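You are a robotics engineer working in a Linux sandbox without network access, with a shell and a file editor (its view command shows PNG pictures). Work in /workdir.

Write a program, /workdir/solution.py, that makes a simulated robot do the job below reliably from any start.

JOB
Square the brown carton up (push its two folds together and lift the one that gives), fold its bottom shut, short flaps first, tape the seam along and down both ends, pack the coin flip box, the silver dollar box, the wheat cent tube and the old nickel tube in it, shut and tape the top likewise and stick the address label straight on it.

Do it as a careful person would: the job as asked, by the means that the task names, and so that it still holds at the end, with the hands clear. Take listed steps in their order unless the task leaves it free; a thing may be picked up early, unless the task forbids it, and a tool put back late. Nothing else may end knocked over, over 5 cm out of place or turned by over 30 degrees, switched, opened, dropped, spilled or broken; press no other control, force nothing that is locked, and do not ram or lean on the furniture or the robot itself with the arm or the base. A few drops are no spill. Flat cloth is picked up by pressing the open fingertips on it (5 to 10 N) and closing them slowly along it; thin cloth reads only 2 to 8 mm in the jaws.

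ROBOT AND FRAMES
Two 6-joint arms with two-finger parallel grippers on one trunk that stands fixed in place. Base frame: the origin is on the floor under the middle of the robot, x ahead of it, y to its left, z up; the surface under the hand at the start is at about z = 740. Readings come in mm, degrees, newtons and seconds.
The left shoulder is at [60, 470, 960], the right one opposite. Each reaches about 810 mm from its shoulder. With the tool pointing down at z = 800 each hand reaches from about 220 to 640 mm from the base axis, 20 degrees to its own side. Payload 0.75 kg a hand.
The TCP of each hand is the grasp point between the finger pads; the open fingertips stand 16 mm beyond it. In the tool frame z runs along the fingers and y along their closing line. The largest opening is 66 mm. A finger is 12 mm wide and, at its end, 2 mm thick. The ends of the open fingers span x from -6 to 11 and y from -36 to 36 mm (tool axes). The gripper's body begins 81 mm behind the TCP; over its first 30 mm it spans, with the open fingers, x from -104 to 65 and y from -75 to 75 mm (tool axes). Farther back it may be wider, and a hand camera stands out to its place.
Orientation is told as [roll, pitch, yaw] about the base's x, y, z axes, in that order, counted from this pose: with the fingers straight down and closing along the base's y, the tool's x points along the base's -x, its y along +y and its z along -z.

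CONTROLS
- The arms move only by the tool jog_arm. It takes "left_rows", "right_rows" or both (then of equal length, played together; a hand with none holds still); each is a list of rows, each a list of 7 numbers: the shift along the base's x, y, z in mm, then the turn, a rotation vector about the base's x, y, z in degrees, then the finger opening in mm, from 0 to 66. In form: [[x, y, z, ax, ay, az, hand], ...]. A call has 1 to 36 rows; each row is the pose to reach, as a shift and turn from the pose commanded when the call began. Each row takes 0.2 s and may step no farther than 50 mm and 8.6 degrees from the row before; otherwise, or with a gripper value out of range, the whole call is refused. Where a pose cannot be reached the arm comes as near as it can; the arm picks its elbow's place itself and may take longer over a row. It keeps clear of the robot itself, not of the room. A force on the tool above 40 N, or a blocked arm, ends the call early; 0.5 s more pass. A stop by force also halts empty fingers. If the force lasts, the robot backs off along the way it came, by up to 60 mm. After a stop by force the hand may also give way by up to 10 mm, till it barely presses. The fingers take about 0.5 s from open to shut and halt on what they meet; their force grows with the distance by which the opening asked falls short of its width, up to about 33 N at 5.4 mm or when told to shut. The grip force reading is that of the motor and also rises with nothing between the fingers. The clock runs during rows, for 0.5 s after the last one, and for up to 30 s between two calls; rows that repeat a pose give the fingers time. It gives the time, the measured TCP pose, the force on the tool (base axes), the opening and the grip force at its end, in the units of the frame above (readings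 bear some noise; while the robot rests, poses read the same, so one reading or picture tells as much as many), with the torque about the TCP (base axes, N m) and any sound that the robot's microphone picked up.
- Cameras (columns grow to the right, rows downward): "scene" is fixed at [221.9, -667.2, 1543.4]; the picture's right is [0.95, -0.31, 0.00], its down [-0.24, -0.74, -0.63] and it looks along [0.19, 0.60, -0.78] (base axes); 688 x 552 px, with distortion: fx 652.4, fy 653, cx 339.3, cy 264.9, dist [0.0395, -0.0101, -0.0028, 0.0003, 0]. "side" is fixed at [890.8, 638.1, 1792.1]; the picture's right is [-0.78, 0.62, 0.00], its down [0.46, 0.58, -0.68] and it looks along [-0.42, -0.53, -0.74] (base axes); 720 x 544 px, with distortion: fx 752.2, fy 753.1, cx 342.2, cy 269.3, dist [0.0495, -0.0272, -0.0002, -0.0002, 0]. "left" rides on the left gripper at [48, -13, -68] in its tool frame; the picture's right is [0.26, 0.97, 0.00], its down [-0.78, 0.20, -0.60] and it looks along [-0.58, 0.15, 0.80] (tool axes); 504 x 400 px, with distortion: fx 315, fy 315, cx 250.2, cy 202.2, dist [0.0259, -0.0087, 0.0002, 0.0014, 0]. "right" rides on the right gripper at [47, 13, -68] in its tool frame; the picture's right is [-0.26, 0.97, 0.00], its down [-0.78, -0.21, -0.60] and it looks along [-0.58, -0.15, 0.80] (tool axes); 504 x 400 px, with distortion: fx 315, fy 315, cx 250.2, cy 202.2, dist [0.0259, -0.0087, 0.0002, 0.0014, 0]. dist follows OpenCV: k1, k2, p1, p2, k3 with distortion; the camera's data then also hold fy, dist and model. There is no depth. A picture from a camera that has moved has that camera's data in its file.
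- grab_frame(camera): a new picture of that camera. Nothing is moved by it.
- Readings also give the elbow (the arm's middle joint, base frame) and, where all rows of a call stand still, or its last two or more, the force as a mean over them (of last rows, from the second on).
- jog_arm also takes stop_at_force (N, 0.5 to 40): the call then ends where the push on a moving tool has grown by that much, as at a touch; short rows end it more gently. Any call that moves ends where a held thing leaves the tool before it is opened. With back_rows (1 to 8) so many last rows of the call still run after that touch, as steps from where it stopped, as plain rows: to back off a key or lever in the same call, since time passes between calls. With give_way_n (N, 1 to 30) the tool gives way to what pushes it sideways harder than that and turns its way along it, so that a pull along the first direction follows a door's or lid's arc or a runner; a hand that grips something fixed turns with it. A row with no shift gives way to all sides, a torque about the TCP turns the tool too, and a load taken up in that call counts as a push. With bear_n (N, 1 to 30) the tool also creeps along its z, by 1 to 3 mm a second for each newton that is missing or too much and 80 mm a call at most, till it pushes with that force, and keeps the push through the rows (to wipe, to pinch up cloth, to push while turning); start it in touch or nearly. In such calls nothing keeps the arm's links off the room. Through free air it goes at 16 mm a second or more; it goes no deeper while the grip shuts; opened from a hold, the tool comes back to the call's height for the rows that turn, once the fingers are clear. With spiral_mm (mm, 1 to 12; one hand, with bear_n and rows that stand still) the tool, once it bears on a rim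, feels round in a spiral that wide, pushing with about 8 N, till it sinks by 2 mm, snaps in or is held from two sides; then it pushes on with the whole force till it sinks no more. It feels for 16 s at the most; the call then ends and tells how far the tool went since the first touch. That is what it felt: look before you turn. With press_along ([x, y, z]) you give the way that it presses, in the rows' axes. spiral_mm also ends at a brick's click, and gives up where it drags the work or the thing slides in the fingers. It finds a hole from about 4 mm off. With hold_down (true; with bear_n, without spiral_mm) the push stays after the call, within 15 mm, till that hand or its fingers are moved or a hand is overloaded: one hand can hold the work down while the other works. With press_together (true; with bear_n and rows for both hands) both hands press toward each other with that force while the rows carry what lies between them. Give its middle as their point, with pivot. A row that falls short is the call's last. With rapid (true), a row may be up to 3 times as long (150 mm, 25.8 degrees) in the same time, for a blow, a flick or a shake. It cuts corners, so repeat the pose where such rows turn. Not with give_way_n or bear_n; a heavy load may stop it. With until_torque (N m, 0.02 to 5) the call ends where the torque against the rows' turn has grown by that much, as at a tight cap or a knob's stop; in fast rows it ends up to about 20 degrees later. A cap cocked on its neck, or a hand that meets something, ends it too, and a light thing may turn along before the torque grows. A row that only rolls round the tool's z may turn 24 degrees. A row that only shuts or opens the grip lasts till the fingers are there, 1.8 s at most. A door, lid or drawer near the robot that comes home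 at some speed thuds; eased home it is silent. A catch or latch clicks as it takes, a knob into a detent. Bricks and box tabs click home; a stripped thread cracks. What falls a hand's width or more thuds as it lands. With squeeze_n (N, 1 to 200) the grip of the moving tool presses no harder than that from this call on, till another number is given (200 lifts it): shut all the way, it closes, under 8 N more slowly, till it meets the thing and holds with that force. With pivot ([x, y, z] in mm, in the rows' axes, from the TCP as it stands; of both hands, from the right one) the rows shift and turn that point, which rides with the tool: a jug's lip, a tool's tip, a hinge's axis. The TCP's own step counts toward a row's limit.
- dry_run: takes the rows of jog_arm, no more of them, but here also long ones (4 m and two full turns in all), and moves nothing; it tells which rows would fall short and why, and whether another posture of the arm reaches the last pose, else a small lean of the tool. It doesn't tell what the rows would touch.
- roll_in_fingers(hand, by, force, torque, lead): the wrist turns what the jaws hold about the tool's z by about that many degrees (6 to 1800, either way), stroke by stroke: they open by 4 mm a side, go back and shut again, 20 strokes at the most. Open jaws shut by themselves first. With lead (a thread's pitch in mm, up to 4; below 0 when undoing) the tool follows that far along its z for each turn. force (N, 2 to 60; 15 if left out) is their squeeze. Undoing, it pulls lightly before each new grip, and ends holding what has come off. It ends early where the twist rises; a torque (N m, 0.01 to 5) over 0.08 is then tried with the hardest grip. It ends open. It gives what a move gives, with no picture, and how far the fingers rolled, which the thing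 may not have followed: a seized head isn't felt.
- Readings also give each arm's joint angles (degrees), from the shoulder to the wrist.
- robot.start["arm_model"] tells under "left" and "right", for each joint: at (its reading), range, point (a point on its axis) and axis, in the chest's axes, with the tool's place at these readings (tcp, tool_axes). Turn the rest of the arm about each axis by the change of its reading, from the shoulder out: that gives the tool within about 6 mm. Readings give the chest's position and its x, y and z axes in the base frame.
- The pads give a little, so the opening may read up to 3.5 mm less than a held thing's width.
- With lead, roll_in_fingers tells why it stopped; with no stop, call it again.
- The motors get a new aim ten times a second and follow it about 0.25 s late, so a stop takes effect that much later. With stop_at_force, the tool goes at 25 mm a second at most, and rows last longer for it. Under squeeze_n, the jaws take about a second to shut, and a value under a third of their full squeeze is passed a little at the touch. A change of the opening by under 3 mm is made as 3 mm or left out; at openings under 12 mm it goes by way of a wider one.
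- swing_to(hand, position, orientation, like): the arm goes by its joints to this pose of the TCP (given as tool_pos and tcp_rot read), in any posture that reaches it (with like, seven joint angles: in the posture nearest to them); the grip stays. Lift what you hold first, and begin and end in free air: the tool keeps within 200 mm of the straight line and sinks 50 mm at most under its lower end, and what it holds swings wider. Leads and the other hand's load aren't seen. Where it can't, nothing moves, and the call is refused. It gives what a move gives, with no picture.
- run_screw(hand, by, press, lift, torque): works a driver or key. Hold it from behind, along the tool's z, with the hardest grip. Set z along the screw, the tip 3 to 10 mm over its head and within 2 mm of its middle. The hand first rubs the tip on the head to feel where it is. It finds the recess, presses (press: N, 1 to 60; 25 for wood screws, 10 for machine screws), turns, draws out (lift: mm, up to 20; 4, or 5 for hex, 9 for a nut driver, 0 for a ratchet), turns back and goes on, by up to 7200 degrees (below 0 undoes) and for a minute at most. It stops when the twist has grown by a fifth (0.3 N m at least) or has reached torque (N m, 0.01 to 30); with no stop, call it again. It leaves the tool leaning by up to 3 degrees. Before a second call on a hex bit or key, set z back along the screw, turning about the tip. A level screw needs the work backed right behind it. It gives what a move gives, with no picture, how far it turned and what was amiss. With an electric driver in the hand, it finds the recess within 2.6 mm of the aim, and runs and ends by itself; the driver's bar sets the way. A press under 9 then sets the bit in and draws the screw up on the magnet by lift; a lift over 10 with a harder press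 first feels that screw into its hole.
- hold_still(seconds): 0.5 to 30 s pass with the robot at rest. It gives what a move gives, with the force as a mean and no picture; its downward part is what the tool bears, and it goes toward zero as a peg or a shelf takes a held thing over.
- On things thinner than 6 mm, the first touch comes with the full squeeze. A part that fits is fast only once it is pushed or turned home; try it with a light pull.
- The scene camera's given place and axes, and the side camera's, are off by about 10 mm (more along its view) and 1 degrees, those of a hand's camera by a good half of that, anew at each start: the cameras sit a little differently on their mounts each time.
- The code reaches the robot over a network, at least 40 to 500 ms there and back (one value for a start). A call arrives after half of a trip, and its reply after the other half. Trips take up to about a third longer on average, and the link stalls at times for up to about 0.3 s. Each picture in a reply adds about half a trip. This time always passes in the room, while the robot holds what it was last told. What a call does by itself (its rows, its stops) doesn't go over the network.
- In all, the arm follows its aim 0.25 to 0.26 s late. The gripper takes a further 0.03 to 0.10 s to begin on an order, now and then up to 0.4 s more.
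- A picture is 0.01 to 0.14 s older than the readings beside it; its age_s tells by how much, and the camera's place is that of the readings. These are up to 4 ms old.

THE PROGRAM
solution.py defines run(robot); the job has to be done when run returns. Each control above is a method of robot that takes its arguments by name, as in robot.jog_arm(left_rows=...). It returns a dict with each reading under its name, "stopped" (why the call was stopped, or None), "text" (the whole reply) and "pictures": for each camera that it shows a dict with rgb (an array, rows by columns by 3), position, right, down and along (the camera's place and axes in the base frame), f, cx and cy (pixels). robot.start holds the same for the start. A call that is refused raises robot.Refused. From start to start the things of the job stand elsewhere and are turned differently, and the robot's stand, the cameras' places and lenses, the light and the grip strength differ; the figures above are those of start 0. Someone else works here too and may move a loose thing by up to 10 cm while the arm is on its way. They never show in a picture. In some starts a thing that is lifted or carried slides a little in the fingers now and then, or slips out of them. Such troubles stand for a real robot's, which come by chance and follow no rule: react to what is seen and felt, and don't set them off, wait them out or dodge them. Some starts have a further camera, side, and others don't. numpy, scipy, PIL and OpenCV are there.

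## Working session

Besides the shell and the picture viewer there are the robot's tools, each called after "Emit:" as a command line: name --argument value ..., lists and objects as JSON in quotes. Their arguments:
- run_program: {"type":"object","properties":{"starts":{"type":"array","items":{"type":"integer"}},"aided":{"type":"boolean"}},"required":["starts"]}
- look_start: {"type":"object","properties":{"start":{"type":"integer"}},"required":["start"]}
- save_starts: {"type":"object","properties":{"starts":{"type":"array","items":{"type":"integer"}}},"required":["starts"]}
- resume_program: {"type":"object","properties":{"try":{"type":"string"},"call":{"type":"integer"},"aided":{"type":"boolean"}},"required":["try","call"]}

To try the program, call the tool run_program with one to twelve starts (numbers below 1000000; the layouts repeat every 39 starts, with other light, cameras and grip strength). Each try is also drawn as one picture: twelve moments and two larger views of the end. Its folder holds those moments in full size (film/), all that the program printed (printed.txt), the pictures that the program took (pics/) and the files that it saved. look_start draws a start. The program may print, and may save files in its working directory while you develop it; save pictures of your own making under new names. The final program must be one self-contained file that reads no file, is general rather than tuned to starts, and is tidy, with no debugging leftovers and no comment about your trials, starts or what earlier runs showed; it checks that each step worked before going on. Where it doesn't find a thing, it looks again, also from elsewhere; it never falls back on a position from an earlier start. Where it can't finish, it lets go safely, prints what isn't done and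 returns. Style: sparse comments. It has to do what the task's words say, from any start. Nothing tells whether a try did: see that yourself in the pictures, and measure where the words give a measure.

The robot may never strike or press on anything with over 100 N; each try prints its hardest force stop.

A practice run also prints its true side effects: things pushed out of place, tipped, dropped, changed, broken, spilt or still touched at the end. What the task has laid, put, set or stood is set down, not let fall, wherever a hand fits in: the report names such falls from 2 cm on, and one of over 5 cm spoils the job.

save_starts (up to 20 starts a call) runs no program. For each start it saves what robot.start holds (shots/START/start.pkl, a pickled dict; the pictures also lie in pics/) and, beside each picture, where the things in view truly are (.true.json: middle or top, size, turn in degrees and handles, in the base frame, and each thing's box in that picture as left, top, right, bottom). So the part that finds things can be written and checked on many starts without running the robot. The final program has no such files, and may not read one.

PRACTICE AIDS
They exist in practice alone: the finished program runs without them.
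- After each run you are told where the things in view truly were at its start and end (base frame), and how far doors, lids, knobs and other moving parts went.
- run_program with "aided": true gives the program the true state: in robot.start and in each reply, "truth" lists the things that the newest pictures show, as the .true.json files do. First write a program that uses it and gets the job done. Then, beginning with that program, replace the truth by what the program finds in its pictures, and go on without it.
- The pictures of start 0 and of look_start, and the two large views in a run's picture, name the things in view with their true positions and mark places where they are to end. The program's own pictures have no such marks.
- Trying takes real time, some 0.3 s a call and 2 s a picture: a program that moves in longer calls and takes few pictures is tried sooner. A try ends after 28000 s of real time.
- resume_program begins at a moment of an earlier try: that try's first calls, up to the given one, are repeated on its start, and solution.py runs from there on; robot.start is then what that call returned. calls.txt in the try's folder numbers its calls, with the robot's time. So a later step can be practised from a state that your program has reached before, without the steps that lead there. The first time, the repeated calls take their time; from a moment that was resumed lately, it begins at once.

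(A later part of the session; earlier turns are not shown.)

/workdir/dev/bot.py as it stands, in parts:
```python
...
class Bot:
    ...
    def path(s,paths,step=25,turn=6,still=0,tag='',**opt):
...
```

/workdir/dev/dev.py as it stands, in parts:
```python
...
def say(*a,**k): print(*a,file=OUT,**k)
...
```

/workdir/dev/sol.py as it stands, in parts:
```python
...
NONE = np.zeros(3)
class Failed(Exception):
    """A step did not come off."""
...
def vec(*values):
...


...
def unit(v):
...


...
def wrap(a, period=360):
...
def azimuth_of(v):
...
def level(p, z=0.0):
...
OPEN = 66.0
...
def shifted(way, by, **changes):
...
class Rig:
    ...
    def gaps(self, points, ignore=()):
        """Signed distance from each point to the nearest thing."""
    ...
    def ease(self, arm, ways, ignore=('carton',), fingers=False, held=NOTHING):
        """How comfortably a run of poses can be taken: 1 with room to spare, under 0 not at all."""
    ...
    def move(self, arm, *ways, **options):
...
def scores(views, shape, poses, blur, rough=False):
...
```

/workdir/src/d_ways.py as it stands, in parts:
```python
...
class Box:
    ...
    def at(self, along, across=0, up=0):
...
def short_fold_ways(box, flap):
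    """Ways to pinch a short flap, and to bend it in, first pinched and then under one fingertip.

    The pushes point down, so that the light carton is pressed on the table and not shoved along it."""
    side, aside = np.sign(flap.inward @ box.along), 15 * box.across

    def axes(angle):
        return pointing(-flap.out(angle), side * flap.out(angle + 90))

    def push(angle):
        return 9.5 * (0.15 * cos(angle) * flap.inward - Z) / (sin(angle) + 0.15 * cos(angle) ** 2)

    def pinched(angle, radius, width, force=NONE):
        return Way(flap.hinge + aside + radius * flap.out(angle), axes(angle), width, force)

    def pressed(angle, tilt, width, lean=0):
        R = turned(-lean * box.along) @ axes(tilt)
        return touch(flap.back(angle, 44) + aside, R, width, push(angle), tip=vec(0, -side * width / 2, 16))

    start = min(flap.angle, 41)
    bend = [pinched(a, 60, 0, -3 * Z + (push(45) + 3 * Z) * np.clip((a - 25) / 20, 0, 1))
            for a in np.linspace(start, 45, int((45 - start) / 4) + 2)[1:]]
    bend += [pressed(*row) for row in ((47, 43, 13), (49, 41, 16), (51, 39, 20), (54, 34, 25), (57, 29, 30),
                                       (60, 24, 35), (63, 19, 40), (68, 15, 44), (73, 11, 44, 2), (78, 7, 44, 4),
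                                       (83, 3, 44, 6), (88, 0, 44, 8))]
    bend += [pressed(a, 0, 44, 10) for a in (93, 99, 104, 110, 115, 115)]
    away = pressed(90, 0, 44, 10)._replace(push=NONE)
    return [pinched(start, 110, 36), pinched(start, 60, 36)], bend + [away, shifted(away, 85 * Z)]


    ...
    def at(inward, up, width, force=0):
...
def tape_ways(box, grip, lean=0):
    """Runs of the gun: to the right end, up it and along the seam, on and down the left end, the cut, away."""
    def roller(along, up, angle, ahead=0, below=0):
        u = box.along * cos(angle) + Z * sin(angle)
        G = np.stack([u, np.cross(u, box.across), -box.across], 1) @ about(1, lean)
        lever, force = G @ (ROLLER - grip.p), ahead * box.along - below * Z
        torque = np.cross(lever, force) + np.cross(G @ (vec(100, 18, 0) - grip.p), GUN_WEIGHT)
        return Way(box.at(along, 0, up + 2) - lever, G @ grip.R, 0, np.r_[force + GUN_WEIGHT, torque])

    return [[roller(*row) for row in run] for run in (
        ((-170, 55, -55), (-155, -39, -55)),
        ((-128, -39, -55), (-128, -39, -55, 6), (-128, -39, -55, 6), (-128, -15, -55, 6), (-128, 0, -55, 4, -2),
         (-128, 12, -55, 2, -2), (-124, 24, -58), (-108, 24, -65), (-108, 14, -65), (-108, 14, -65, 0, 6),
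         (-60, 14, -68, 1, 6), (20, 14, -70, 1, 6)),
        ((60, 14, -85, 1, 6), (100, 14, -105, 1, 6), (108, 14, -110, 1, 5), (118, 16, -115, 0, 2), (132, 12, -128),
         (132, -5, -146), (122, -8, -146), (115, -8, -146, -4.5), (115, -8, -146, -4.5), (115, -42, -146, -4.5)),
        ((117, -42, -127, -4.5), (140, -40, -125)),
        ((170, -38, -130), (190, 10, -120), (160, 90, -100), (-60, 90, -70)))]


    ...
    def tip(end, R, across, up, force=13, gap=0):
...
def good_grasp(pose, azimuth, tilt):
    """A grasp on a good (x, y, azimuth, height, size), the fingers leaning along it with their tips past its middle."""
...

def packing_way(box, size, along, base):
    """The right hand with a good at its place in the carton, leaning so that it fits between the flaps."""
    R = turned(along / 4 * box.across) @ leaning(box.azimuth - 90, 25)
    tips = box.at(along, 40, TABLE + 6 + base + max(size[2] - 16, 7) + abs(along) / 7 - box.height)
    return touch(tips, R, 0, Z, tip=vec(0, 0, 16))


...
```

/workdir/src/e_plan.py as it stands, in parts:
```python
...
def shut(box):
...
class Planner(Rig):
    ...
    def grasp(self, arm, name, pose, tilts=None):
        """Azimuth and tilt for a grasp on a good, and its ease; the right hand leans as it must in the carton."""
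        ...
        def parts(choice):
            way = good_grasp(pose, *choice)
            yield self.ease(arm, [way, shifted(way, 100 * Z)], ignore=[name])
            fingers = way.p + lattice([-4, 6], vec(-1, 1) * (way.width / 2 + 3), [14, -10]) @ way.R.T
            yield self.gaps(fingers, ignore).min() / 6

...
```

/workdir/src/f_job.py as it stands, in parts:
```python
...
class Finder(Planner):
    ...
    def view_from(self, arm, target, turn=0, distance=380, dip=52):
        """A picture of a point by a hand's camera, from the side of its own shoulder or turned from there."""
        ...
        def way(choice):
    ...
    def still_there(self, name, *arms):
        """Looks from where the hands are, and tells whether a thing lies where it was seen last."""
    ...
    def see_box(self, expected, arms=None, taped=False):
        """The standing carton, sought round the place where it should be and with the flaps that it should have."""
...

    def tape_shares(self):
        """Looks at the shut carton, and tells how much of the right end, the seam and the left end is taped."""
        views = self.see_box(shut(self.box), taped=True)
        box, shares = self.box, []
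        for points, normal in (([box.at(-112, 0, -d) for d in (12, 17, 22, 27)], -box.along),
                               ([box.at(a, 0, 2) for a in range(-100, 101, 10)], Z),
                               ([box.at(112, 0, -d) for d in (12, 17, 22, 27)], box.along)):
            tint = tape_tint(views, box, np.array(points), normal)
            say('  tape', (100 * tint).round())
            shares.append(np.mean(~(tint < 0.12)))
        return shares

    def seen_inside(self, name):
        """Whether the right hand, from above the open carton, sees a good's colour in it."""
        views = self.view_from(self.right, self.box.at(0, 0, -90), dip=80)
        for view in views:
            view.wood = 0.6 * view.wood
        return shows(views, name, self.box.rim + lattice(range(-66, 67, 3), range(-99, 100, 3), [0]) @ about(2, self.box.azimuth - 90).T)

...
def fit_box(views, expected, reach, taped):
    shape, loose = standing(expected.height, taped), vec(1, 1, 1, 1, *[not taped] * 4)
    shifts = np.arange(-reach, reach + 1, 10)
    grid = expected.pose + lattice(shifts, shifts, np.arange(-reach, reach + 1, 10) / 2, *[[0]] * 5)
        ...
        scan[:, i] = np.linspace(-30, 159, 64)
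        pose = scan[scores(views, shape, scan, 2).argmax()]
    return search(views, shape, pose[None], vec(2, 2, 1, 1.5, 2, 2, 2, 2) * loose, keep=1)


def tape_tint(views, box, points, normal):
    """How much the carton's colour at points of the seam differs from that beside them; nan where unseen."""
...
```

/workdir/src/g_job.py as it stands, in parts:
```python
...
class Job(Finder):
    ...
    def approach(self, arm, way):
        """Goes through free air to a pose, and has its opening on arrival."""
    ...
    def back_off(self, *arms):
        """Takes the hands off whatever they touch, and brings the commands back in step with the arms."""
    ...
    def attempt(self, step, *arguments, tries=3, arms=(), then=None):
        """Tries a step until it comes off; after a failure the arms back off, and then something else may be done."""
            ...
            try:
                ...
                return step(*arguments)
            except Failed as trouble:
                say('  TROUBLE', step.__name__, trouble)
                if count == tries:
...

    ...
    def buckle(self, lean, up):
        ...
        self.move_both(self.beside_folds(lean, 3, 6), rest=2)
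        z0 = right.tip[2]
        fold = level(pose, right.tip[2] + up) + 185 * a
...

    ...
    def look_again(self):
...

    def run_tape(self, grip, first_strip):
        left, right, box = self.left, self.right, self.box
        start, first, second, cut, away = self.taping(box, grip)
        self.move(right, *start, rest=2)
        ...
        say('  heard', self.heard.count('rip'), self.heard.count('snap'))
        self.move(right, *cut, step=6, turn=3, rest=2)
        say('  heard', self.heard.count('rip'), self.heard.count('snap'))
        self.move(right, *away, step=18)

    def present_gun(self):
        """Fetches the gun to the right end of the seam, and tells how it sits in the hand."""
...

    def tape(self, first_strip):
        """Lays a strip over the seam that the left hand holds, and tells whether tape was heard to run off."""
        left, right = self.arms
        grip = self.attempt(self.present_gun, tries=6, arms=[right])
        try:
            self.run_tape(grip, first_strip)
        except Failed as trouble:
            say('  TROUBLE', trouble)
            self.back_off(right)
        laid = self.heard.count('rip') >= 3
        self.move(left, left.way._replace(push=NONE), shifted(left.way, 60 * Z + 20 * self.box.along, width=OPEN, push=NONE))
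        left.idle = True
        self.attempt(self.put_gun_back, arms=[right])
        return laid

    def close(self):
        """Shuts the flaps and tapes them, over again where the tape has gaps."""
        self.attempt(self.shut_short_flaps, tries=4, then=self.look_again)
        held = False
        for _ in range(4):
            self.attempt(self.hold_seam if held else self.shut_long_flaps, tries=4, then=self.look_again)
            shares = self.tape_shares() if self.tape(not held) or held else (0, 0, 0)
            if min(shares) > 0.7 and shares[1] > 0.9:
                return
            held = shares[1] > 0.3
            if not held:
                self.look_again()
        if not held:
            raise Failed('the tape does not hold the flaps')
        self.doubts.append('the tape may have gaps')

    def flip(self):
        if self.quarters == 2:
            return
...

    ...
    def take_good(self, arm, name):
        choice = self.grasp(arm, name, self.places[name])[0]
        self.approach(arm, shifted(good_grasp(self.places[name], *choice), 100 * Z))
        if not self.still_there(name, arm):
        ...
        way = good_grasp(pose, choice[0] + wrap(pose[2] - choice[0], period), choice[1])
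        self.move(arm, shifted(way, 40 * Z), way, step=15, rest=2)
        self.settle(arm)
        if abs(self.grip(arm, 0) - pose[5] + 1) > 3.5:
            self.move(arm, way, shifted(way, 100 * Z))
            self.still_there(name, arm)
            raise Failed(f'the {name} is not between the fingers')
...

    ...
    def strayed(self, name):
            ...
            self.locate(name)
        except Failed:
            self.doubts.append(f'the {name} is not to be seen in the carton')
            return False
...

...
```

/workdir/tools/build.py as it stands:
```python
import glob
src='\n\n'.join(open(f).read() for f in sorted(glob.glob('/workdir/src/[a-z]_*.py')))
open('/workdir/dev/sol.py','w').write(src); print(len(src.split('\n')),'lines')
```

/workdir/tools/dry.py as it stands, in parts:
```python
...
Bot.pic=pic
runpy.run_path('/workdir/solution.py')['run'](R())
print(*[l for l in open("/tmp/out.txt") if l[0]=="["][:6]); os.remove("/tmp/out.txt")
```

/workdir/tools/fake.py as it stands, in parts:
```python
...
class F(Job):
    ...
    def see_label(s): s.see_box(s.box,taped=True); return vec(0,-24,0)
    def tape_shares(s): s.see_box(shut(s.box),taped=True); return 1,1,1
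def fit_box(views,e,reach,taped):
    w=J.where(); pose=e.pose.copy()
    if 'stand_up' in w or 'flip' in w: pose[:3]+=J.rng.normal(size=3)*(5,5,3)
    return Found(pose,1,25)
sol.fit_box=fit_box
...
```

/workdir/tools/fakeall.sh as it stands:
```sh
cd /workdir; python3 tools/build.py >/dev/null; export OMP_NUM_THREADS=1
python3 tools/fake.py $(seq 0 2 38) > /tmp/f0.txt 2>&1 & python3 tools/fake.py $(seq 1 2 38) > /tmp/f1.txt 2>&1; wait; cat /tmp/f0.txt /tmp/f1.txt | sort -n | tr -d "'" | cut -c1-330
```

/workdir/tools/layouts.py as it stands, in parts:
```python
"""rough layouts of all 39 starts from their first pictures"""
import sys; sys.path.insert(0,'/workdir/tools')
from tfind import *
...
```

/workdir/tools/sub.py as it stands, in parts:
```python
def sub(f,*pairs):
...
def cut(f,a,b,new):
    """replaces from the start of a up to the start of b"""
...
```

```bash
cd /workdir && python3 - <<'E'
import sys; sys.path.insert(0,'/workdir/tools')
from sub import *
sub('src/d_ways.py',
"return [pinched(start, 110, 36), pinched(start, 60, 36)]","return [pinched(start, 110, 48), pinched(start, 60, 48)]",
"""        ((-170, 55, -55), (-155, -39, -55)),
        ((-128, -39, -55), (-128, -39, -55, 6), (-128, -39, -55, 6),""","""        ((-170, 55, -55), (-155, -35, -55)),
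        ((-128, -35, -55), (-128, -35, -55, 6), (-128, -35, -55, 6),""",
"(115, -8, -146, -4.5), (115, -42, -146, -4.5)),\n        ((117, -42, -127, -4.5)","(115, -8, -146, -4.5), (115, -28, -146, -4.5)),\n        ((115, -41, -146, -4.5), (115, -41, -146, -4.5), (117, -41, -127, -4.5)",
"""def packing_way(""",'''def hovering(grasp):
    """A pose above a grasp from which the hand's camera sees the good."""
    return shifted(grasp, 100 * (Z - level(grasp.R[:, 2])))


def packing_way(''')
sub('src/e_plan.py',"yield self.ease(arm, [way, shifted(way, 100 * Z)], ignore=[name])","yield self.ease(arm, [way, shifted(way, 90 * Z), hovering(way)], ignore=[name])")
sub('src/f_job.py',
"""        pose = scan[scores(views, shape, scan, 2).argmax()]""",
"""        surprise = np.minimum(1, ((scan[:, i] - expected.pose[i]) / 25) ** 2)
        pose = scan[(scores(views, shape, scan, 2) - 600 * surprise).argmax()]""")
cut('src/f_job.py',"    def tape_shares(self):","    def seen_inside",'''    def tape_shares(self):
        """Looks at the shut carton, and tells how much of the right end, the seam and the left end is taped."""
        views = self.see_box(shut(self.box), taped=True)
        box, shares = self.box, []
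        for points, normal, arm in (([box.at(-112, 0, -d) for d in (12, 17, 22, 27)], -box.along, self.right),
                                    ([box.at(a, 0, 2) for a in range(-100, 101, 10)], Z, None),
                                    ([box.at(112, 0, -d) for d in (12, 17, 22, 27)], box.along, self.left)):
            tint = tape_tint(views, box, np.array(points), normal)
            if arm and np.isnan(tint).any():
                turn = np.clip(wrap(azimuth_of(-normal) - azimuth_of(points[0] - arm.shoulder)), -70, 70)
                tint = tape_tint(views + self.view_from(arm, points[0], turn, 270, 40), box, np.array(points), normal)
            say('  tape', (100 * tint).round())
            shares.append(np.mean(~(tint < 0.12)))
        return shares

''')
sub('src/g_job.py',
"        self.approach(arm, shifted(good_grasp(self.places[name], *choice), 100 * Z))","        self.approach(arm, hovering(good_grasp(self.places[name], *choice)))",
"        self.move(arm, shifted(way, 40 * Z), way, step=15, rest=2)","        self.move(arm, shifted(way, 60 * Z), way, step=15, rest=2)",
"            self.move(arm, way, shifted(way, 100 * Z))\n            self.still_there(name, arm)","            self.move(arm, way, shifted(way, 60 * Z), hovering(way), rest=2)\n            self.still_there(name, arm)",
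"    def run_tape(self, grip, first_strip):\n",'    def run_tape(self, grip, first_strip):\n        """Tells whether the strip was heard to run unbroken from end to end."""\n',
"        self.move(right, *cut, step=6, turn=3, rest=2)\n","        unbroken = 'snap' not in self.heard\n        self.move(right, *cut, step=6, turn=3, rest=2)\n",
"        self.move(right, *away, step=18)\n","        self.move(right, *away, step=18)\n        return unbroken\n")
cut('src/g_job.py',"    def tape(self, first_strip):","    def flip(self):",'''    def tape(self, first_strip):
        """Lays a strip over the seam that the left hand holds, and tells whether it ran unbroken."""
        left, right = self.arms
        grip = self.attempt(self.present_gun, tries=6, arms=[right])
        try:
            unbroken = self.run_tape(grip, first_strip)
        except Failed as trouble:
            say('  TROUBLE', trouble)
            unbroken = False
            self.back_off(right)
        self.move(left, left.way._replace(push=NONE), shifted(left.way, 60 * Z + 20 * self.box.along, width=OPEN, push=NONE))
        left.idle = True
        self.attempt(self.put_gun_back, arms=[right])
        return unbroken

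    def close(self):
        """Shuts the flaps and tapes them, over again where the tape has gaps."""
        self.attempt(self.shut_short_flaps, tries=4, then=self.look_again)
        held = False
        for _ in range(4):
            self.attempt(self.hold_seam if held else self.shut_long_flaps, tries=4, then=self.look_again)
            unbroken = self.tape(not held)
            shares = self.tape_shares() if held or self.heard.count('rip') >= 3 else (0, 0, 0)
            if (unbroken or held) and min(shares) > 0.7 and shares[1] > 0.9:
                return
            held = shares[1] > 0.3
            if not held:
                self.look_again()
        if not held:
            raise Failed('the tape does not hold the flaps')
        self.doubts.append('the tape may have gaps')

''')
sub('tools/fake.py',"    def tape_shares(s): s.see_box(shut(s.box),taped=True); return 1,1,1","""    def tape_shares(s):
        s.see_box(shut(s.box),taped=True); b=s.box; p=b.at(-112,0,-12); a=s.right
        if not s.view_from(a,p,np.clip(wrap(b.azimuth-azimuth_of(p-a.shoulder)),-70,70),270,40): s.log.append('NOVIEW')
        P,R=a.way[:2]; s.log.append('cos%.2f'%(unit(P+R@vec(47,13,-68)-p)@-b.along))
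        return 1,1,1""")
E
cat > tools/final.py <<'E'
"""writes the self-contained solution.py"""
import re,glob,ast
src='\n\n'.join(open(f).read() for f in sorted(glob.glob('/workdir/src/[a-z]_*.py')))
lines=[l for l in src.split('\n') if not re.match(r'\s*say\(',l) and l.strip()!='z0 = right.tip[2]']
src='\n'.join(lines)
src=re.sub(r'except Failed as trouble:\n(\s+)(?!job\.)',r'except Failed:\n\1',src)
ast.parse(src); assert 'say(' not in src
open('/workdir/solution.py','w').write(src); print(len(lines),'lines')
E
python3 tools/final.py; grep -n "trouble" solution.py; python3 -m pyflakes solution.py 2>&1 | head; time sh tools/fakeall.sh
```

```text
2313 lines
2309:            print(f'Stopped, as {trouble}. Not done:', ', '.join(words for words, _ in steps[i:]))
python3.13: No module named pyflakes
                             ~~~~^^
                             ~~~~^^
                             ~~~~^^
                             ~~~~^^
                             ~~~~^^
                             ~~~~^^
                             ~~~~^^
                             ~~~~^^
                             ~~~~^^
                             ~~~~^^
                             ~~~~^^
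                             ~~~~^^
                             ~~~~^^
                             ~~~~^^
                             ~~~~^^
                             ~~~~^^
                             ~~~~^^
                             ~~~~^^
                             ~~~~^^
                             ~~~~^^
                             ~~~~^^
                             ~~~~^^
                             ~~~~^^
                             ~~~~^^
                             ~~~~^^
                             ~~~~^^
                             ~~~~^^
                             ~~~~^^
                             ~~~~^^
                             ~~~~^^
                             ~~~~^^
                             ~~~~^^
                             ~~~~^^
                             ~~~~^^
                             ~~~~^^
                             ~~~~^^
                             ~~~~^^
                             ~~~~^^
                             ~~~~^^
    crease = self.buckle(lean, up)
    crease = self.buckle(lean, up)
    crease = self.buckle(lean, up)
    crease = self.buckle(lean, up)
    crease = self.buckle(lean, up)
    crease = self.buckle(lean, up)
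    crease = self.buckle(lean, up)
    crease = self.buckle(lean, up)
    crease = self.buckle(lean, up)
    crease = self.buckle(lean, up)
    crease = self.buckle(lean, up)
    crease = self.buckle(lean, up)
    crease = self.buckle(lean, up)
    crease = self.buckle(lean, up)
    crease = self.buckle(lean, up)
    crease = self.buckle(lean, up)
    crease = self.buckle(lean, up)
    crease = self.buckle(lean, up)
    crease = self.buckle(lean, up)
    crease = self.buckle(lean, up)
    crease = self.buckle(lean, up)
    crease = self.buckle(lean, up)
    crease = self.buckle(lean, up)
    crease = self.buckle(lean, up)
    crease = self.buckle(lean, up)
    crease = self.buckle(lean, up)
    crease = self.buckle(lean, up)
    crease = self.buckle(lean, up)
    crease = self.buckle(lean, up)
    crease = self.buckle(lean, up)
    crease = self.buckle(lean, up)
    crease = self.buckle(lean, up)
    crease = self.buckle(lean, up)
    crease = self.buckle(lean, up)
    crease = self.buckle(lean, up)
    crease = self.buckle(lean, up)
    crease = self.buckle(lean, up)
    crease = self.buckle(lean, up)
    crease = self.buckle(lean, up)
    for w,step in J.steps(): step()
    for w,step in J.steps(): step()
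    for w,step in J.steps(): step()
    for w,step in J.steps(): step()
    for w,step in J.steps(): step()
    for w,step in J.steps(): step()
    for w,step in J.steps(): step()
    for w,step in J.steps(): step()
    for w,step in J.steps(): step()
    for w,step in J.steps(): step()
    for w,step in J.steps(): step()
    for w,step in J.steps(): step()
    for w,step in J.steps(): step()
    for w,step in J.steps(): step()
    for w,step in J.steps(): step()
    for w,step in J.steps(): step()
    for w,step in J.steps(): step()
    for w,step in J.steps(): step()
    for w,step in J.steps(): step()
    for w,step in J.steps(): step()
    for w,step in J.steps(): step()
    for w,step in J.steps(): step()
    for w,step in J.steps(): step()
    for w,step in J.steps(): step()
    for w,step in J.steps(): step()
    for w,step in J.steps(): step()
    for w,step in J.steps(): step()
    for w,step in J.steps(): step()
    for w,step in J.steps(): step()
    for w,step in J.steps(): step()
    for w,step in J.steps(): step()
    for w,step in J.steps(): step()
    for w,step in J.steps(): step()
    for w,step in J.steps(): step()
    for w,step in J.steps(): step()
    for w,step in J.steps(): step()
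    for w,step in J.steps(): step()
    for w,step in J.steps(): step()
    for w,step in J.steps(): step()
    return step(*arguments)
    return step(*arguments)
    return step(*arguments)
    return step(*arguments)
    return step(*arguments)
    return step(*arguments)
    return step(*arguments)
    return step(*arguments)
    return step(*arguments)
    return step(*arguments)
    return step(*arguments)
    return step(*arguments)
    return step(*arguments)
    return step(*arguments)
    return step(*arguments)
    return step(*arguments)
    return step(*arguments)
    return step(*arguments)
    return step(*arguments)
    return step(*arguments)
    return step(*arguments)
    return step(*arguments)
    return step(*arguments)
    return step(*arguments)
    return step(*arguments)
    return step(*arguments)
    return step(*arguments)
    return step(*arguments)
    return step(*arguments)
    return step(*arguments)
    return step(*arguments)
    return step(*arguments)
    return step(*arguments)
    return step(*arguments)
    return step(*arguments)
    return step(*arguments)
    return step(*arguments)
    return step(*arguments)
    return step(*arguments)
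    say(  buckle, np.round(vec(*lean) - (pose[2], 0, 0)), up, real %.1f % (right.tip[2] - z0), end= )
    say(  buckle, np.round(vec(*lean) - (pose[2], 0, 0)), up, real %.1f % (right.tip[2] - z0), end= )
    say(  buckle, np.round(vec(*lean) - (pose[2], 0, 0)), up, real %.1f % (right.tip[2] - z0), end= )
    say(  buckle, np.round(vec(*lean) - (pose[2], 0, 0)), up, real %.1f % (right.tip[2] - z0), end= )
    say(  buckle, np.round(vec(*lean) - (pose[2], 0, 0)), up, real %.1f % (right.tip[2] - z0), end= )
    say(  buckle, np.round(vec(*lean) - (pose[2], 0, 0)), up, real %.1f % (right.tip[2] - z0), end= )
    say(  buckle, np.round(vec(*lean) - (pose[2], 0, 0)), up, real %.1f % (right.tip[2] - z0), end= )
    say(  buckle, np.round(vec(*lean) - (pose[2], 0, 0)), up, real %.1f % (right.tip[2] - z0), end= )
    say(  buckle, np.round(vec(*lean) - (pose[2], 0, 0)), up, real %.1f % (right.tip[2] - z0), end= )
    say(  buckle, np.round(vec(*lean) - (pose[2], 0, 0)), up, real %.1f % (right.tip[2] - z0), end= )
    say(  buckle, np.round(vec(*lean) - (pose[2], 0, 0)), up, real %.1f % (right.tip[2] - z0), end= )
    say(  buckle, np.round(vec(*lean) - (pose[2], 0, 0)), up, real %.1f % (right.tip[2] - z0), end= )
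    say(  buckle, np.round(vec(*lean) - (pose[2], 0, 0)), up, real %.1f % (right.tip[2] - z0), end= )
    say(  buckle, np.round(vec(*lean) - (pose[2], 0, 0)), up, real %.1f % (right.tip[2] - z0), end= )
    say(  buckle, np.round(vec(*lean) - (pose[2], 0, 0)), up, real %.1f % (right.tip[2] - z0), end= )
    say(  buckle, np.round(vec(*lean) - (pose[2], 0, 0)), up, real %.1f % (right.tip[2] - z0), end= )
    say(  buckle, np.round(vec(*lean) - (pose[2], 0, 0)), up, real %.1f % (right.tip[2] - z0), end= )
    say(  buckle, np.round(vec(*lean) - (pose[2], 0, 0)), up, real %.1f % (right.tip[2] - z0), end= )
    say(  buckle, np.round(vec(*lean) - (pose[2], 0, 0)), up, real %.1f % (right.tip[2] - z0), end= )
    say(  buckle, np.round(vec(*lean) - (pose[2], 0, 0)), up, real %.1f % (right.tip[2] - z0), end= )
    say(  buckle, np.round(vec(*lean) - (pose[2], 0, 0)), up, real %.1f % (right.tip[2] - z0), end= )
    say(  buckle, np.round(vec(*lean) - (pose[2], 0, 0)), up, real %.1f % (right.tip[2] - z0), end= )
    say(  buckle, np.round(vec(*lean) - (pose[2], 0, 0)), up, real %.1f % (right.tip[2] - z0), end= )
    say(  buckle, np.round(vec(*lean) - (pose[2], 0, 0)), up, real %.1f % (right.tip[2] - z0), end= )
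    say(  buckle, np.round(vec(*lean) - (pose[2], 0, 0)), up, real %.1f % (right.tip[2] - z0), end= )
    say(  buckle, np.round(vec(*lean) - (pose[2], 0, 0)), up, real %.1f % (right.tip[2] - z0), end= )
    say(  buckle, np.round(vec(*lean) - (pose[2], 0, 0)), up, real %.1f % (right.tip[2] - z0), end= )
    say(  buckle, np.round(vec(*lean) - (pose[2], 0, 0)), up, real %.1f % (right.tip[2] - z0), end= )
    say(  buckle, np.round(vec(*lean) - (pose[2], 0, 0)), up, real %.1f % (right.tip[2] - z0), end= )
    say(  buckle, np.round(vec(*lean) - (pose[2], 0, 0)), up, real %.1f % (right.tip[2] - z0), end= )
    say(  buckle, np.round(vec(*lean) - (pose[2], 0, 0)), up, real %.1f % (right.tip[2] - z0), end= )
    say(  buckle, np.round(vec(*lean) - (pose[2], 0, 0)), up, real %.1f % (right.tip[2] - z0), end= )
    say(  buckle, np.round(vec(*lean) - (pose[2], 0, 0)), up, real %.1f % (right.tip[2] - z0), end= )
    say(  buckle, np.round(vec(*lean) - (pose[2], 0, 0)), up, real %.1f % (right.tip[2] - z0), end= )
    say(  buckle, np.round(vec(*lean) - (pose[2], 0, 0)), up, real %.1f % (right.tip[2] - z0), end= )
    say(  buckle, np.round(vec(*lean) - (pose[2], 0, 0)), up, real %.1f % (right.tip[2] - z0), end= )
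    say(  buckle, np.round(vec(*lean) - (pose[2], 0, 0)), up, real %.1f % (right.tip[2] - z0), end= )
    say(  buckle, np.round(vec(*lean) - (pose[2], 0, 0)), up, real %.1f % (right.tip[2] - z0), end= )
    say(  buckle, np.round(vec(*lean) - (pose[2], 0, 0)), up, real %.1f % (right.tip[2] - z0), end= )
    self.attempt(go_on, tries=7, then=lambda: self.see_carton(stands=self.sleeve[3] >= 70))
    self.attempt(go_on, tries=7, then=lambda: self.see_carton(stands=self.sleeve[3] >= 70))
    self.attempt(go_on, tries=7, then=lambda: self.see_carton(stands=self.sleeve[3] >= 70))
    self.attempt(go_on, tries=7, then=lambda: self.see_carton(stands=self.sleeve[3] >= 70))
    self.attempt(go_on, tries=7, then=lambda: self.see_carton(stands=self.sleeve[3] >= 70))
    self.attempt(go_on, tries=7, then=lambda: self.see_carton(stands=self.sleeve[3] >= 70))
    self.attempt(go_on, tries=7, then=lambda: self.see_carton(stands=self.sleeve[3] >= 70))
    self.attempt(go_on, tries=7, then=lambda: self.see_carton(stands=self.sleeve[3] >= 70))
    self.attempt(go_on, tries=7, then=lambda: self.see_carton(stands=self.sleeve[3] >= 70))
    self.attempt(go_on, tries=7, then=lambda: self.see_carton(stands=self.sleeve[3] >= 70))
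    self.attempt(go_on, tries=7, then=lambda: self.see_carton(stands=self.sleeve[3] >= 70))
    self.attempt(go_on, tries=7, then=lambda: self.see_carton(stands=self.sleeve[3] >= 70))
    self.attempt(go_on, tries=7, then=lambda: self.see_carton(stands=self.sleeve[3] >= 70))
    self.attempt(go_on, tries=7, then=lambda: self.see_carton(stands=self.sleeve[3] >= 70))
    self.attempt(go_on, tries=7, then=lambda: self.see_carton(stands=self.sleeve[3] >= 70))
    self.attempt(go_on, tries=7, then=lambda: self.see_carton(stands=self.sleeve[3] >= 70))
    self.attempt(go_on, tries=7, then=lambda: self.see_carton(stands=self.sleeve[3] >= 70))
    self.attempt(go_on, tries=7, then=lambda: self.see_carton(stands=self.sleeve[3] >= 70))
    self.attempt(go_on, tries=7, then=lambda: self.see_carton(stands=self.sleeve[3] >= 70))
    self.attempt(go_on, tries=7, then=lambda: self.see_carton(stands=self.sleeve[3] >= 70))
    self.attempt(go_on, tries=7, then=lambda: self.see_carton(stands=self.sleeve[3] >= 70))
    self.attempt(go_on, tries=7, then=lambda: self.see_carton(stands=self.sleeve[3] >= 70))
    self.attempt(go_on, tries=7, then=lambda: self.see_carton(stands=self.sleeve[3] >= 70))
    self.attempt(go_on, tries=7, then=lambda: self.see_carton(stands=self.sleeve[3] >= 70))
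    self.attempt(go_on, tries=7, then=lambda: self.see_carton(stands=self.sleeve[3] >= 70))
    self.attempt(go_on, tries=7, then=lambda: self.see_carton(stands=self.sleeve[3] >= 70))
    self.attempt(go_on, tries=7, then=lambda: self.see_carton(stands=self.sleeve[3] >= 70))
    self.attempt(go_on, tries=7, then=lambda: self.see_carton(stands=self.sleeve[3] >= 70))
    self.attempt(go_on, tries=7, then=lambda: self.see_carton(stands=self.sleeve[3] >= 70))
    self.attempt(go_on, tries=7, then=lambda: self.see_carton(stands=self.sleeve[3] >= 70))
    self.attempt(go_on, tries=7, then=lambda: self.see_carton(stands=self.sleeve[3] >= 70))
    self.attempt(go_on, tries=7, then=lambda: self.see_carton(stands=self.sleeve[3] >= 70))
    self.attempt(go_on, tries=7, then=lambda: self.see_carton(stands=self.sleeve[3] >= 70))
    self.attempt(go_on, tries=7, then=lambda: self.see_carton(stands=self.sleeve[3] >= 70))
    self.attempt(go_on, tries=7, then=lambda: self.see_carton(stands=self.sleeve[3] >= 70))
    self.attempt(go_on, tries=7, then=lambda: self.see_carton(stands=self.sleeve[3] >= 70))
    self.attempt(go_on, tries=7, then=lambda: self.see_carton(stands=self.sleeve[3] >= 70))
    self.attempt(go_on, tries=7, then=lambda: self.see_carton(stands=self.sleeve[3] >= 70))
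    self.attempt(go_on, tries=7, then=lambda: self.see_carton(stands=self.sleeve[3] >= 70))
    self.open_sheet()
    self.open_sheet()
    self.open_sheet()
    self.open_sheet()
    self.open_sheet()
    self.open_sheet()
    self.open_sheet()
    self.open_sheet()
    self.open_sheet()
    self.open_sheet()
    self.open_sheet()
    self.open_sheet()
    self.open_sheet()
    self.open_sheet()
    self.open_sheet()
    self.open_sheet()
    self.open_sheet()
    self.open_sheet()
    self.open_sheet()
    self.open_sheet()
    self.open_sheet()
    self.open_sheet()
    self.open_sheet()
    self.open_sheet()
    self.open_sheet()
    self.open_sheet()
    self.open_sheet()
    self.open_sheet()
    self.open_sheet()
    self.open_sheet()
    self.open_sheet()
    self.open_sheet()
    self.open_sheet()
    self.open_sheet()
    self.open_sheet()
    self.open_sheet()
    self.open_sheet()
    self.open_sheet()
    self.open_sheet()
    ~~~^^^^^^^^^^^^^^^^^^^^^^^^^^^^^^^^^^^^^^^^^^^^^^^^^^^^^^^^^^^^^^^^^^^^^^^^^^^^^^^^^^^^^^^^^^^^^^^^^^^^
    ~~~^^^^^^^^^^^^^^^^^^^^^^^^^^^^^^^^^^^^^^^^^^^^^^^^^^^^^^^^^^^^^^^^^^^^^^^^^^^^^^^^^^^^^^^^^^^^^^^^^^^^
    ~~~^^^^^^^^^^^^^^^^^^^^^^^^^^^^^^^^^^^^^^^^^^^^^^^^^^^^^^^^^^^^^^^^^^^^^^^^^^^^^^^^^^^^^^^^^^^^^^^^^^^^
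    ~~~^^^^^^^^^^^^^^^^^^^^^^^^^^^^^^^^^^^^^^^^^^^^^^^^^^^^^^^^^^^^^^^^^^^^^^^^^^^^^^^^^^^^^^^^^^^^^^^^^^^^
    ~~~^^^^^^^^^^^^^^^^^^^^^^^^^^^^^^^^^^^^^^^^^^^^^^^^^^^^^^^^^^^^^^^^^^^^^^^^^^^^^^^^^^^^^^^^^^^^^^^^^^^^
    ~~~^^^^^^^^^^^^^^^^^^^^^^^^^^^^^^^^^^^^^^^^^^^^^^^^^^^^^^^^^^^^^^^^^^^^^^^^^^^^^^^^^^^^^^^^^^^^^^^^^^^^
    ~~~^^^^^^^^^^^^^^^^^^^^^^^^^^^^^^^^^^^^^^^^^^^^^^^^^^^^^^^^^^^^^^^^^^^^^^^^^^^^^^^^^^^^^^^^^^^^^^^^^^^^
    ~~~^^^^^^^^^^^^^^^^^^^^^^^^^^^^^^^^^^^^^^^^^^^^^^^^^^^^^^^^^^^^^^^^^^^^^^^^^^^^^^^^^^^^^^^^^^^^^^^^^^^^
    ~~~^^^^^^^^^^^^^^^^^^^^^^^^^^^^^^^^^^^^^^^^^^^^^^^^^^^^^^^^^^^^^^^^^^^^^^^^^^^^^^^^^^^^^^^^^^^^^^^^^^^^
    ~~~^^^^^^^^^^^^^^^^^^^^^^^^^^^^^^^^^^^^^^^^^^^^^^^^^^^^^^^^^^^^^^^^^^^^^^^^^^^^^^^^^^^^^^^^^^^^^^^^^^^^
< truncated lines 287-464 >
...le
  File "/workdir/dev/sol.py", line 1869, in buckle
  File "/workdir/dev/sol.py", line 1869, in buckle
  File "/workdir/dev/sol.py", line 1869, in buckle
  File "/workdir/dev/sol.py", line 1869, in buckle
  File "/workdir/dev/sol.py", line 1869, in buckle
  File "/workdir/dev/sol.py", line 1869, in buckle
  File "/workdir/dev/sol.py", line 1869, in buckle
  File "/workdir/dev/sol.py", line 1889, in open_sheet
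  File "/workdir/dev/sol.py", line 1889, in open_sheet
  File "/workdir/dev/sol.py", line 1889, in open_sheet
  File "/workdir/dev/sol.py", line 1889, in open_sheet
  File "/workdir/dev/sol.py", line 1889, in open_sheet
  File "/workdir/dev/sol.py", line 1889, in open_sheet
  File "/workdir/dev/sol.py", line 1889, in open_sheet
  File "/workdir/dev/sol.py", line 1889, in open_sheet
  File "/workdir/dev/sol.py", line 1889, in open_sheet
  File "/workdir/dev/sol.py", line 1889, in open_sheet
  File "/workdir/dev/sol.py", line 1889, in open_sheet
  File "/workdir/dev/sol.py", line 1889, in open_sheet
  File "/workdir/dev/sol.py", line 1889, in open_sheet
  File "/workdir/dev/sol.py", line 1889, in open_sheet
  File "/workdir/dev/sol.py", line 1889, in open_sheet
  File "/workdir/dev/sol.py", line 1889, in open_sheet
  File "/workdir/dev/sol.py", line 1889, in open_sheet
  File "/workdir/dev/sol.py", line 1889, in open_sheet
  File "/workdir/dev/sol.py", line 1889, in open_sheet
  File "/workdir/dev/sol.py", line 1889, in open_sheet
  File "/workdir/dev/sol.py", line 1889, in open_sheet
  File "/workdir/dev/sol.py", line 1889, in open_sheet
  File "/workdir/dev/sol.py", line 1889, in open_sheet
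  File "/workdir/dev/sol.py", line 1889, in open_sheet
  File "/workdir/dev/sol.py", line 1889, in open_sheet
  File "/workdir/dev/sol.py", line 1889, in open_sheet
  File "/workdir/dev/sol.py", line 1889, in open_sheet
  File "/workdir/dev/sol.py", line 1889, in open_sheet
  File "/workdir/dev/sol.py", line 1889, in open_sheet
  File "/workdir/dev/sol.py", line 1889, in open_sheet
  File "/workdir/dev/sol.py", line 1889, in open_sheet
  File "/workdir/dev/sol.py", line 1889, in open_sheet
  File "/workdir/dev/sol.py", line 1889, in open_sheet
  File "/workdir/dev/sol.py", line 1889, in open_sheet
  File "/workdir/dev/sol.py", line 1889, in open_sheet
  File "/workdir/dev/sol.py", line 1889, in open_sheet
  File "/workdir/dev/sol.py", line 1889, in open_sheet
  File "/workdir/dev/sol.py", line 1889, in open_sheet
  File "/workdir/dev/sol.py", line 1889, in open_sheet
  File "/workdir/dev/sol.py", line 1915, in go_on
  File "/workdir/dev/sol.py", line 1915, in go_on
  File "/workdir/dev/sol.py", line 1915, in go_on
  File "/workdir/dev/sol.py", line 1915, in go_on
  File "/workdir/dev/sol.py", line 1915, in go_on
  File "/workdir/dev/sol.py", line 1915, in go_on
  File "/workdir/dev/sol.py", line 1915, in go_on
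  File "/workdir/dev/sol.py", line 1915, in go_on
  File "/workdir/dev/sol.py", line 1915, in go_on
  File "/workdir/dev/sol.py", line 1915, in go_on
  File "/workdir/dev/sol.py", line 1915, in go_on
  File "/workdir/dev/sol.py", line 1915, in go_on
  File "/workdir/dev/sol.py", line 1915, in go_on
  File "/workdir/dev/sol.py", line 1915, in go_on
  File "/workdir/dev/sol.py", line 1915, in go_on
  File "/workdir/dev/sol.py", line 1915, in go_on
  File "/workdir/dev/sol.py", line 1915, in go_on
  File "/workdir/dev/sol.py", line 1915, in go_on
  File "/workdir/dev/sol.py", line 1915, in go_on
  File "/workdir/dev/sol.py", line 1915, in go_on
  File "/workdir/dev/sol.py", line 1915, in go_on
  File "/workdir/dev/sol.py", line 1915, in go_on
  File "/workdir/dev/sol.py", line 1915, in go_on
  File "/workdir/dev/sol.py", line 1915, in go_on
  File "/workdir/dev/sol.py", line 1915, in go_on
  File "/workdir/dev/sol.py", line 1915, in go_on
  File "/workdir/dev/sol.py", line 1915, in go_on
  File "/workdir/dev/sol.py", line 1915, in go_on
  File "/workdir/dev/sol.py", line 1915, in go_on
  File "/workdir/dev/sol.py", line 1915, in go_on
  File "/workdir/dev/sol.py", line 1915, in go_on
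  File "/workdir/dev/sol.py", line 1915, in go_on
  File "/workdir/dev/sol.py", line 1915, in go_on
  File "/workdir/dev/sol.py", line 1915, in go_on
  File "/workdir/dev/sol.py", line 1915, in go_on
  File "/workdir/dev/sol.py", line 1915, in go_on
  File "/workdir/dev/sol.py", line 1915, in go_on
  File "/workdir/dev/sol.py", line 1915, in go_on
  File "/workdir/dev/sol.py", line 1915, in go_on
  File "/workdir/dev/sol.py", line 1923, in square_up
  File "/workdir/dev/sol.py", line 1923, in square_up
  File "/workdir/dev/sol.py", line 1923, in square_up
  File "/workdir/dev/sol.py", line 1923, in square_up
  File "/workdir/dev/sol.py", line 1923, in square_up
  File "/workdir/dev/sol.py", line 1923, in square_up
  File "/workdir/dev/sol.py", line 1923, in square_up
  File "/workdir/dev/sol.py", line 1923, in square_up
  File "/workdir/dev/sol.py", line 1923, in square_up
  File "/workdir/dev/sol.py", line 1923, in square_up
  File "/workdir/dev/sol.py", line 1923, in square_up
  File "/workdir/dev/sol.py", line 1923, in square_up
  File "/workdir/dev/sol.py", line 1923, in square_up
  File "/workdir/dev/sol.py", line 1923, in square_up
  File "/workdir/dev/sol.py", line 1923, in square_up
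  File "/workdir/dev/sol.py", line 1923, in square_up
  File "/workdir/dev/sol.py", line 1923, in square_up
  File "/workdir/dev/sol.py", line 1923, in square_up
  File "/workdir/dev/sol.py", line 1923, in square_up
  File "/workdir/dev/sol.py", line 1923, in square_up
  File "/workdir/dev/sol.py", line 1923, in square_up
  File "/workdir/dev/sol.py", line 1923, in square_up
  File "/workdir/dev/sol.py", line 1923, in square_up
  File "/workdir/dev/sol.py", line 1923, in square_up
  File "/workdir/dev/sol.py", line 1923, in square_up
  File "/workdir/dev/sol.py", line 1923, in square_up
  File "/workdir/dev/sol.py", line 1923, in square_up
  File "/workdir/dev/sol.py", line 1923, in square_up
  File "/workdir/dev/sol.py", line 1923, in square_up
  File "/workdir/dev/sol.py", line 1923, in square_up
  File "/workdir/dev/sol.py", line 1923, in square_up
  File "/workdir/dev/sol.py", line 1923, in square_up
  File "/workdir/dev/sol.py", line 1923, in square_up
  File "/workdir/dev/sol.py", line 1923, in square_up
  File "/workdir/dev/sol.py", line 1923, in square_up
  File "/workdir/dev/sol.py", line 1923, in square_up
  File "/workdir/dev/sol.py", line 1923, in square_up
  File "/workdir/dev/sol.py", line 1923, in square_up
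  File "/workdir/dev/sol.py", line 1923, in square_up
  File "/workdir/tools/fake.py", line 70, in <module>
  File "/workdir/tools/fake.py", line 70, in <module>
  File "/workdir/tools/fake.py", line 70, in <module>
  File "/workdir/tools/fake.py", line 70, in <module>
  File "/workdir/tools/fake.py", line 70, in <module>
  File "/workdir/tools/fake.py", line 70, in <module>
  File "/workdir/tools/fake.py", line 70, in <module>
  File "/workdir/tools/fake.py", line 70, in <module>
  File "/workdir/tools/fake.py", line 70, in <module>
  File "/workdir/tools/fake.py", line 70, in <module>
  File "/workdir/tools/fake.py", line 70, in <module>
  File "/workdir/tools/fake.py", line 70, in <module>
  File "/workdir/tools/fake.py", line 70, in <module>
  File "/workdir/tools/fake.py", line 70, in <module>
  File "/workdir/tools/fake.py", line 70, in <module>
  File "/workdir/tools/fake.py", line 70, in <module>
  File "/workdir/tools/fake.py", line 70, in <module>
  File "/workdir/tools/fake.py", line 70, in <module>
  File "/workdir/tools/fake.py", line 70, in <module>
  File "/workdir/tools/fake.py", line 70, in <module>
  File "/workdir/tools/fake.py", line 70, in <module>
  File "/workdir/tools/fake.py", line 70, in <module>
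  File "/workdir/tools/fake.py", line 70, in <module>
  File "/workdir/tools/fake.py", line 70, in <module>
  File "/workdir/tools/fake.py", line 70, in <module>
  File "/workdir/tools/fake.py", line 70, in <module>
  File "/workdir/tools/fake.py", line 70, in <module>
  File "/workdir/tools/fake.py", line 70, in <module>
  File "/workdir/tools/fake.py", line 70, in <module>
  File "/workdir/tools/fake.py", line 70, in <module>
  File "/workdir/tools/fake.py", line 70, in <module>
  File "/workdir/tools/fake.py", line 70, in <module>
  File "/workdir/tools/fake.py", line 70, in <module>
  File "/workdir/tools/fake.py", line 70, in <module>
  File "/workdir/tools/fake.py", line 70, in <module>
  File "/workdir/tools/fake.py", line 70, in <module>
  File "/workdir/tools/fake.py", line 70, in <module>
  File "/workdir/tools/fake.py", line 70, in <module>
  File "/workdir/tools/fake.py", line 70, in <module>
0 Traceback (most recent call last):
TypeError: <lambda>() got an unexpected keyword argument end
TypeError: <lambda>() got an unexpected keyword argument end
TypeError: <lambda>() got an unexpected keyword argument end
TypeError: <lambda>() got an unexpected keyword argument end
TypeError: <lambda>() got an unexpected keyword argument end
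TypeError: <lambda>() got an unexpected keyword argument end
TypeError: <lambda>() got an unexpected keyword argument end
TypeError: <lambda>() got an unexpected keyword argument end
TypeError: <lambda>() got an unexpected keyword argument end
TypeError: <lambda>() got an unexpected keyword argument end
TypeError: <lambda>() got an unexpected keyword argument end
TypeError: <lambda>() got an unexpected keyword argument end
TypeError: <lambda>() got an unexpected keyword argument end
TypeError: <lambda>() got an unexpected keyword argument end
TypeError: <lambda>() got an unexpected keyword argument end
TypeError: <lambda>() got an unexpected keyword argument end
TypeError: <lambda>() got an unexpected keyword argument end
TypeError: <lambda>() got an unexpected keyword argument end
TypeError: <lambda>() got an unexpected keyword argument end
TypeError: <lambda>() got an unexpected keyword argument end
TypeError: <lambda>() got an unexpected keyword argument end
TypeError: <lambda>() got an unexpected keyword argument end
TypeError: <lambda>() got an unexpected keyword argument end
TypeError: <lambda>() got an unexpected keyword argument end
TypeError: <lambda>() got an unexpected keyword argument end
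TypeError: <lambda>() got an unexpected keyword argument end
TypeError: <lambda>() got an unexpected keyword argument end
TypeError: <lambda>() got an unexpected keyword argument end
TypeError: <lambda>() got an unexpected keyword argument end
TypeError: <lambda>() got an unexpected keyword argument end
TypeError: <lambda>() got an unexpected keyword argument end
TypeError: <lambda>() got an unexpected keyword argument end
TypeError: <lambda>() got an unexpected keyword argument end
TypeError: <lambda>() got an unexpected keyword argument end
TypeError: <lambda>() got an unexpected keyword argument end
TypeError: <lambda>() got an unexpected keyword argument end
TypeError: <lambda>() got an unexpected keyword argument end
TypeError: <lambda>() got an unexpected keyword argument end
TypeError: <lambda>() got an unexpected keyword argument end
1 Traceback (most recent call last):
2 Traceback (most recent call last):
3 Traceback (most recent call last):
4 Traceback (most recent call last):
5 Traceback (most recent call last):
6 Traceback (most recent call last):
7 Traceback (most recent call last):
8 Traceback (most recent call last):
9 Traceback (most recent call last):
10 Traceback (most recent call last):
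11 Traceback (most recent call last):
12 Traceback (most recent call last):
13 Traceback (most recent call last):
14 Traceback (most recent call last):
15 Traceback (most recent call last):
16 Traceback (most recent call last):
 17 [ 428. -141.  132.] 0 (array([15., 18., 13.]), 0.66) {}
 17 [ 428. -156.  127.] 0 (array([  0.,  36., -79.]), 0.79) {}
 17 [ 428. -156.  127.] 0 (array([ 0., 18., 40.]), 0.82) {}
 17 [ 428. -156.  127.] 0 (array([ 15.,  18., -40.]), 0.5) {}
 17 [ 428. -156.  127.] 0 (array([ 15.,  30., -70.]), 0.65) {}
 17 [ 428. -156.  127.] 0 (array([ 30.,  18., -40.]), 0.8) {}
 17 [ 428. -156.  127.] 0 (array([30., 24., 64.]), 0.44) {}
 17 [ 428. -156.  127.] 0 (array([30., 36., 79.]), 0.79) {}
 17 [ 428. -156.  127.] 0 (array([45., 36., 79.]), 0.61) {}
 17 [ 428. -171.  122.] 0 (array([45., 36., 79.]), 0.61) {}
17 Traceback (most recent call last):
 18 [ 428. -156.  127.] 0 (array([ 30.,  18., -40.]), 1.0) {}
18 Traceback (most recent call last):
19 Traceback (most recent call last):
20 Traceback (most recent call last):
21 Traceback (most recent call last):
22 Traceback (most recent call last):
23 Traceback (most recent call last):
24 Traceback (most recent call last):
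25 Traceback (most recent call last):
26 Traceback (most recent call last):
27 Traceback (most recent call last):
28 Traceback (most recent call last):
29 Traceback (most recent call last):
30 Traceback (most recent call last):
31 Traceback (most recent call last):
32 Traceback (most recent call last):
33 Traceback (most recent call last):
 34 [ 428. -141.  132.] 0 (array([ 15.,  18., -40.]), 0.41) {}
 34 [ 428. -156.  127.] 0 (array([ 15.,  30., -70.]), 0.67) {}
 34 [ 428. -156.  127.] 0 (array([45., 36., 79.]), 0.99) {}
34 Traceback (most recent call last):
 35 [ 428. -141.  127.] 0 (array([15., 18., 13.]), 0.27) {}
 35 [ 428. -156.  127.] 0 (array([ 15.,  18., -40.]), 0.81) {}
 35 [ 428. -156.  127.] 0 (array([ 15.,  18., -40.]), 0.84) {}
 35 [ 428. -156.  127.] 0 (array([45., 18., 13.]), 0.1) {}
 35 [ 443. -156.  127.] 0 (array([  0.,  30., -73.]), 0.84) {}
 35 [ 443. -171.  127.] 0 (array([ 15.,  18., -40.]), 0.53) {}
35 Traceback (most recent call last):
 36 [ 428. -141.  127.] 0 (array([  0.,  30., -73.]), 0.44) {}
 36 [ 428. -156.  127.] 0 (array([ 15.,  18., -40.]), 0.88) {}
 36 [ 428. -156.  127.] 0 (array([ 15.,  18., -40.]), 1.0) {}
 36 [ 428. -156.  127.] 0 (array([ 15.,  30., -70.]), 0.17) {}
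 36 [ 428. -156.  127.] 0 (array([ 45.,  18., -40.]), 0.17) {buckle>gun.r: -3}
 36 [ 428. -156.  127.] 0 (array([ 45.,  18., -40.]), 0.84) {}
 36 [ 428. -156.  127.] 0 (array([45., 18., 13.]), 0.84) {}
 36 [ 428. -156.  127.] 0 (array([45., 24., 64.]), 0.79) {}
 36 [ 428. -156.  127.] 0 (array([45., 36., 79.]), 0.89) {}
 36 [ 428. -171.  117.] 0 (array([  0.,  24., -64.]), 0.81) {}
 36 [ 428. -171.  122.] 0 (array([45., 18., 13.]), 0.52) {}
 36 [ 443. -171.  127.] 0 (array([45., 36., 79.]), 0.84) {}
 36 [ 443. -186.  127.] 0 (array([45., 18., 13.]), -0.28) {open_sheet>gun.r: -9, buckle>gun.r: -16}
36 Traceback (most recent call last):
 37 [ 368. -186.  117.] 0 (array([30., 30., 73.]), 0.8) {}
 37 [ 428. -186.  127.] 0 (array([45., 18., 13.]), 0.1) {}
 37 [ 443. -171.  127.] 0 (array([30., 30., 73.]), 0.68) {}
 37 [ 443. -171.  127.] 0 (array([45., 24., 64.]), 0.74) {}
 37 [ 443. -186.  127.] 0 (array([45., 30., 73.]), 0.46) {}
37 Traceback (most recent call last):
 38 [ 428. -171.  127.] 0 (array([ 15.,  24., -64.]), 0.47) {}
38 Traceback (most recent call last):
real	7m22.330s
user	12m54.580s
sys	0m0.326s
```

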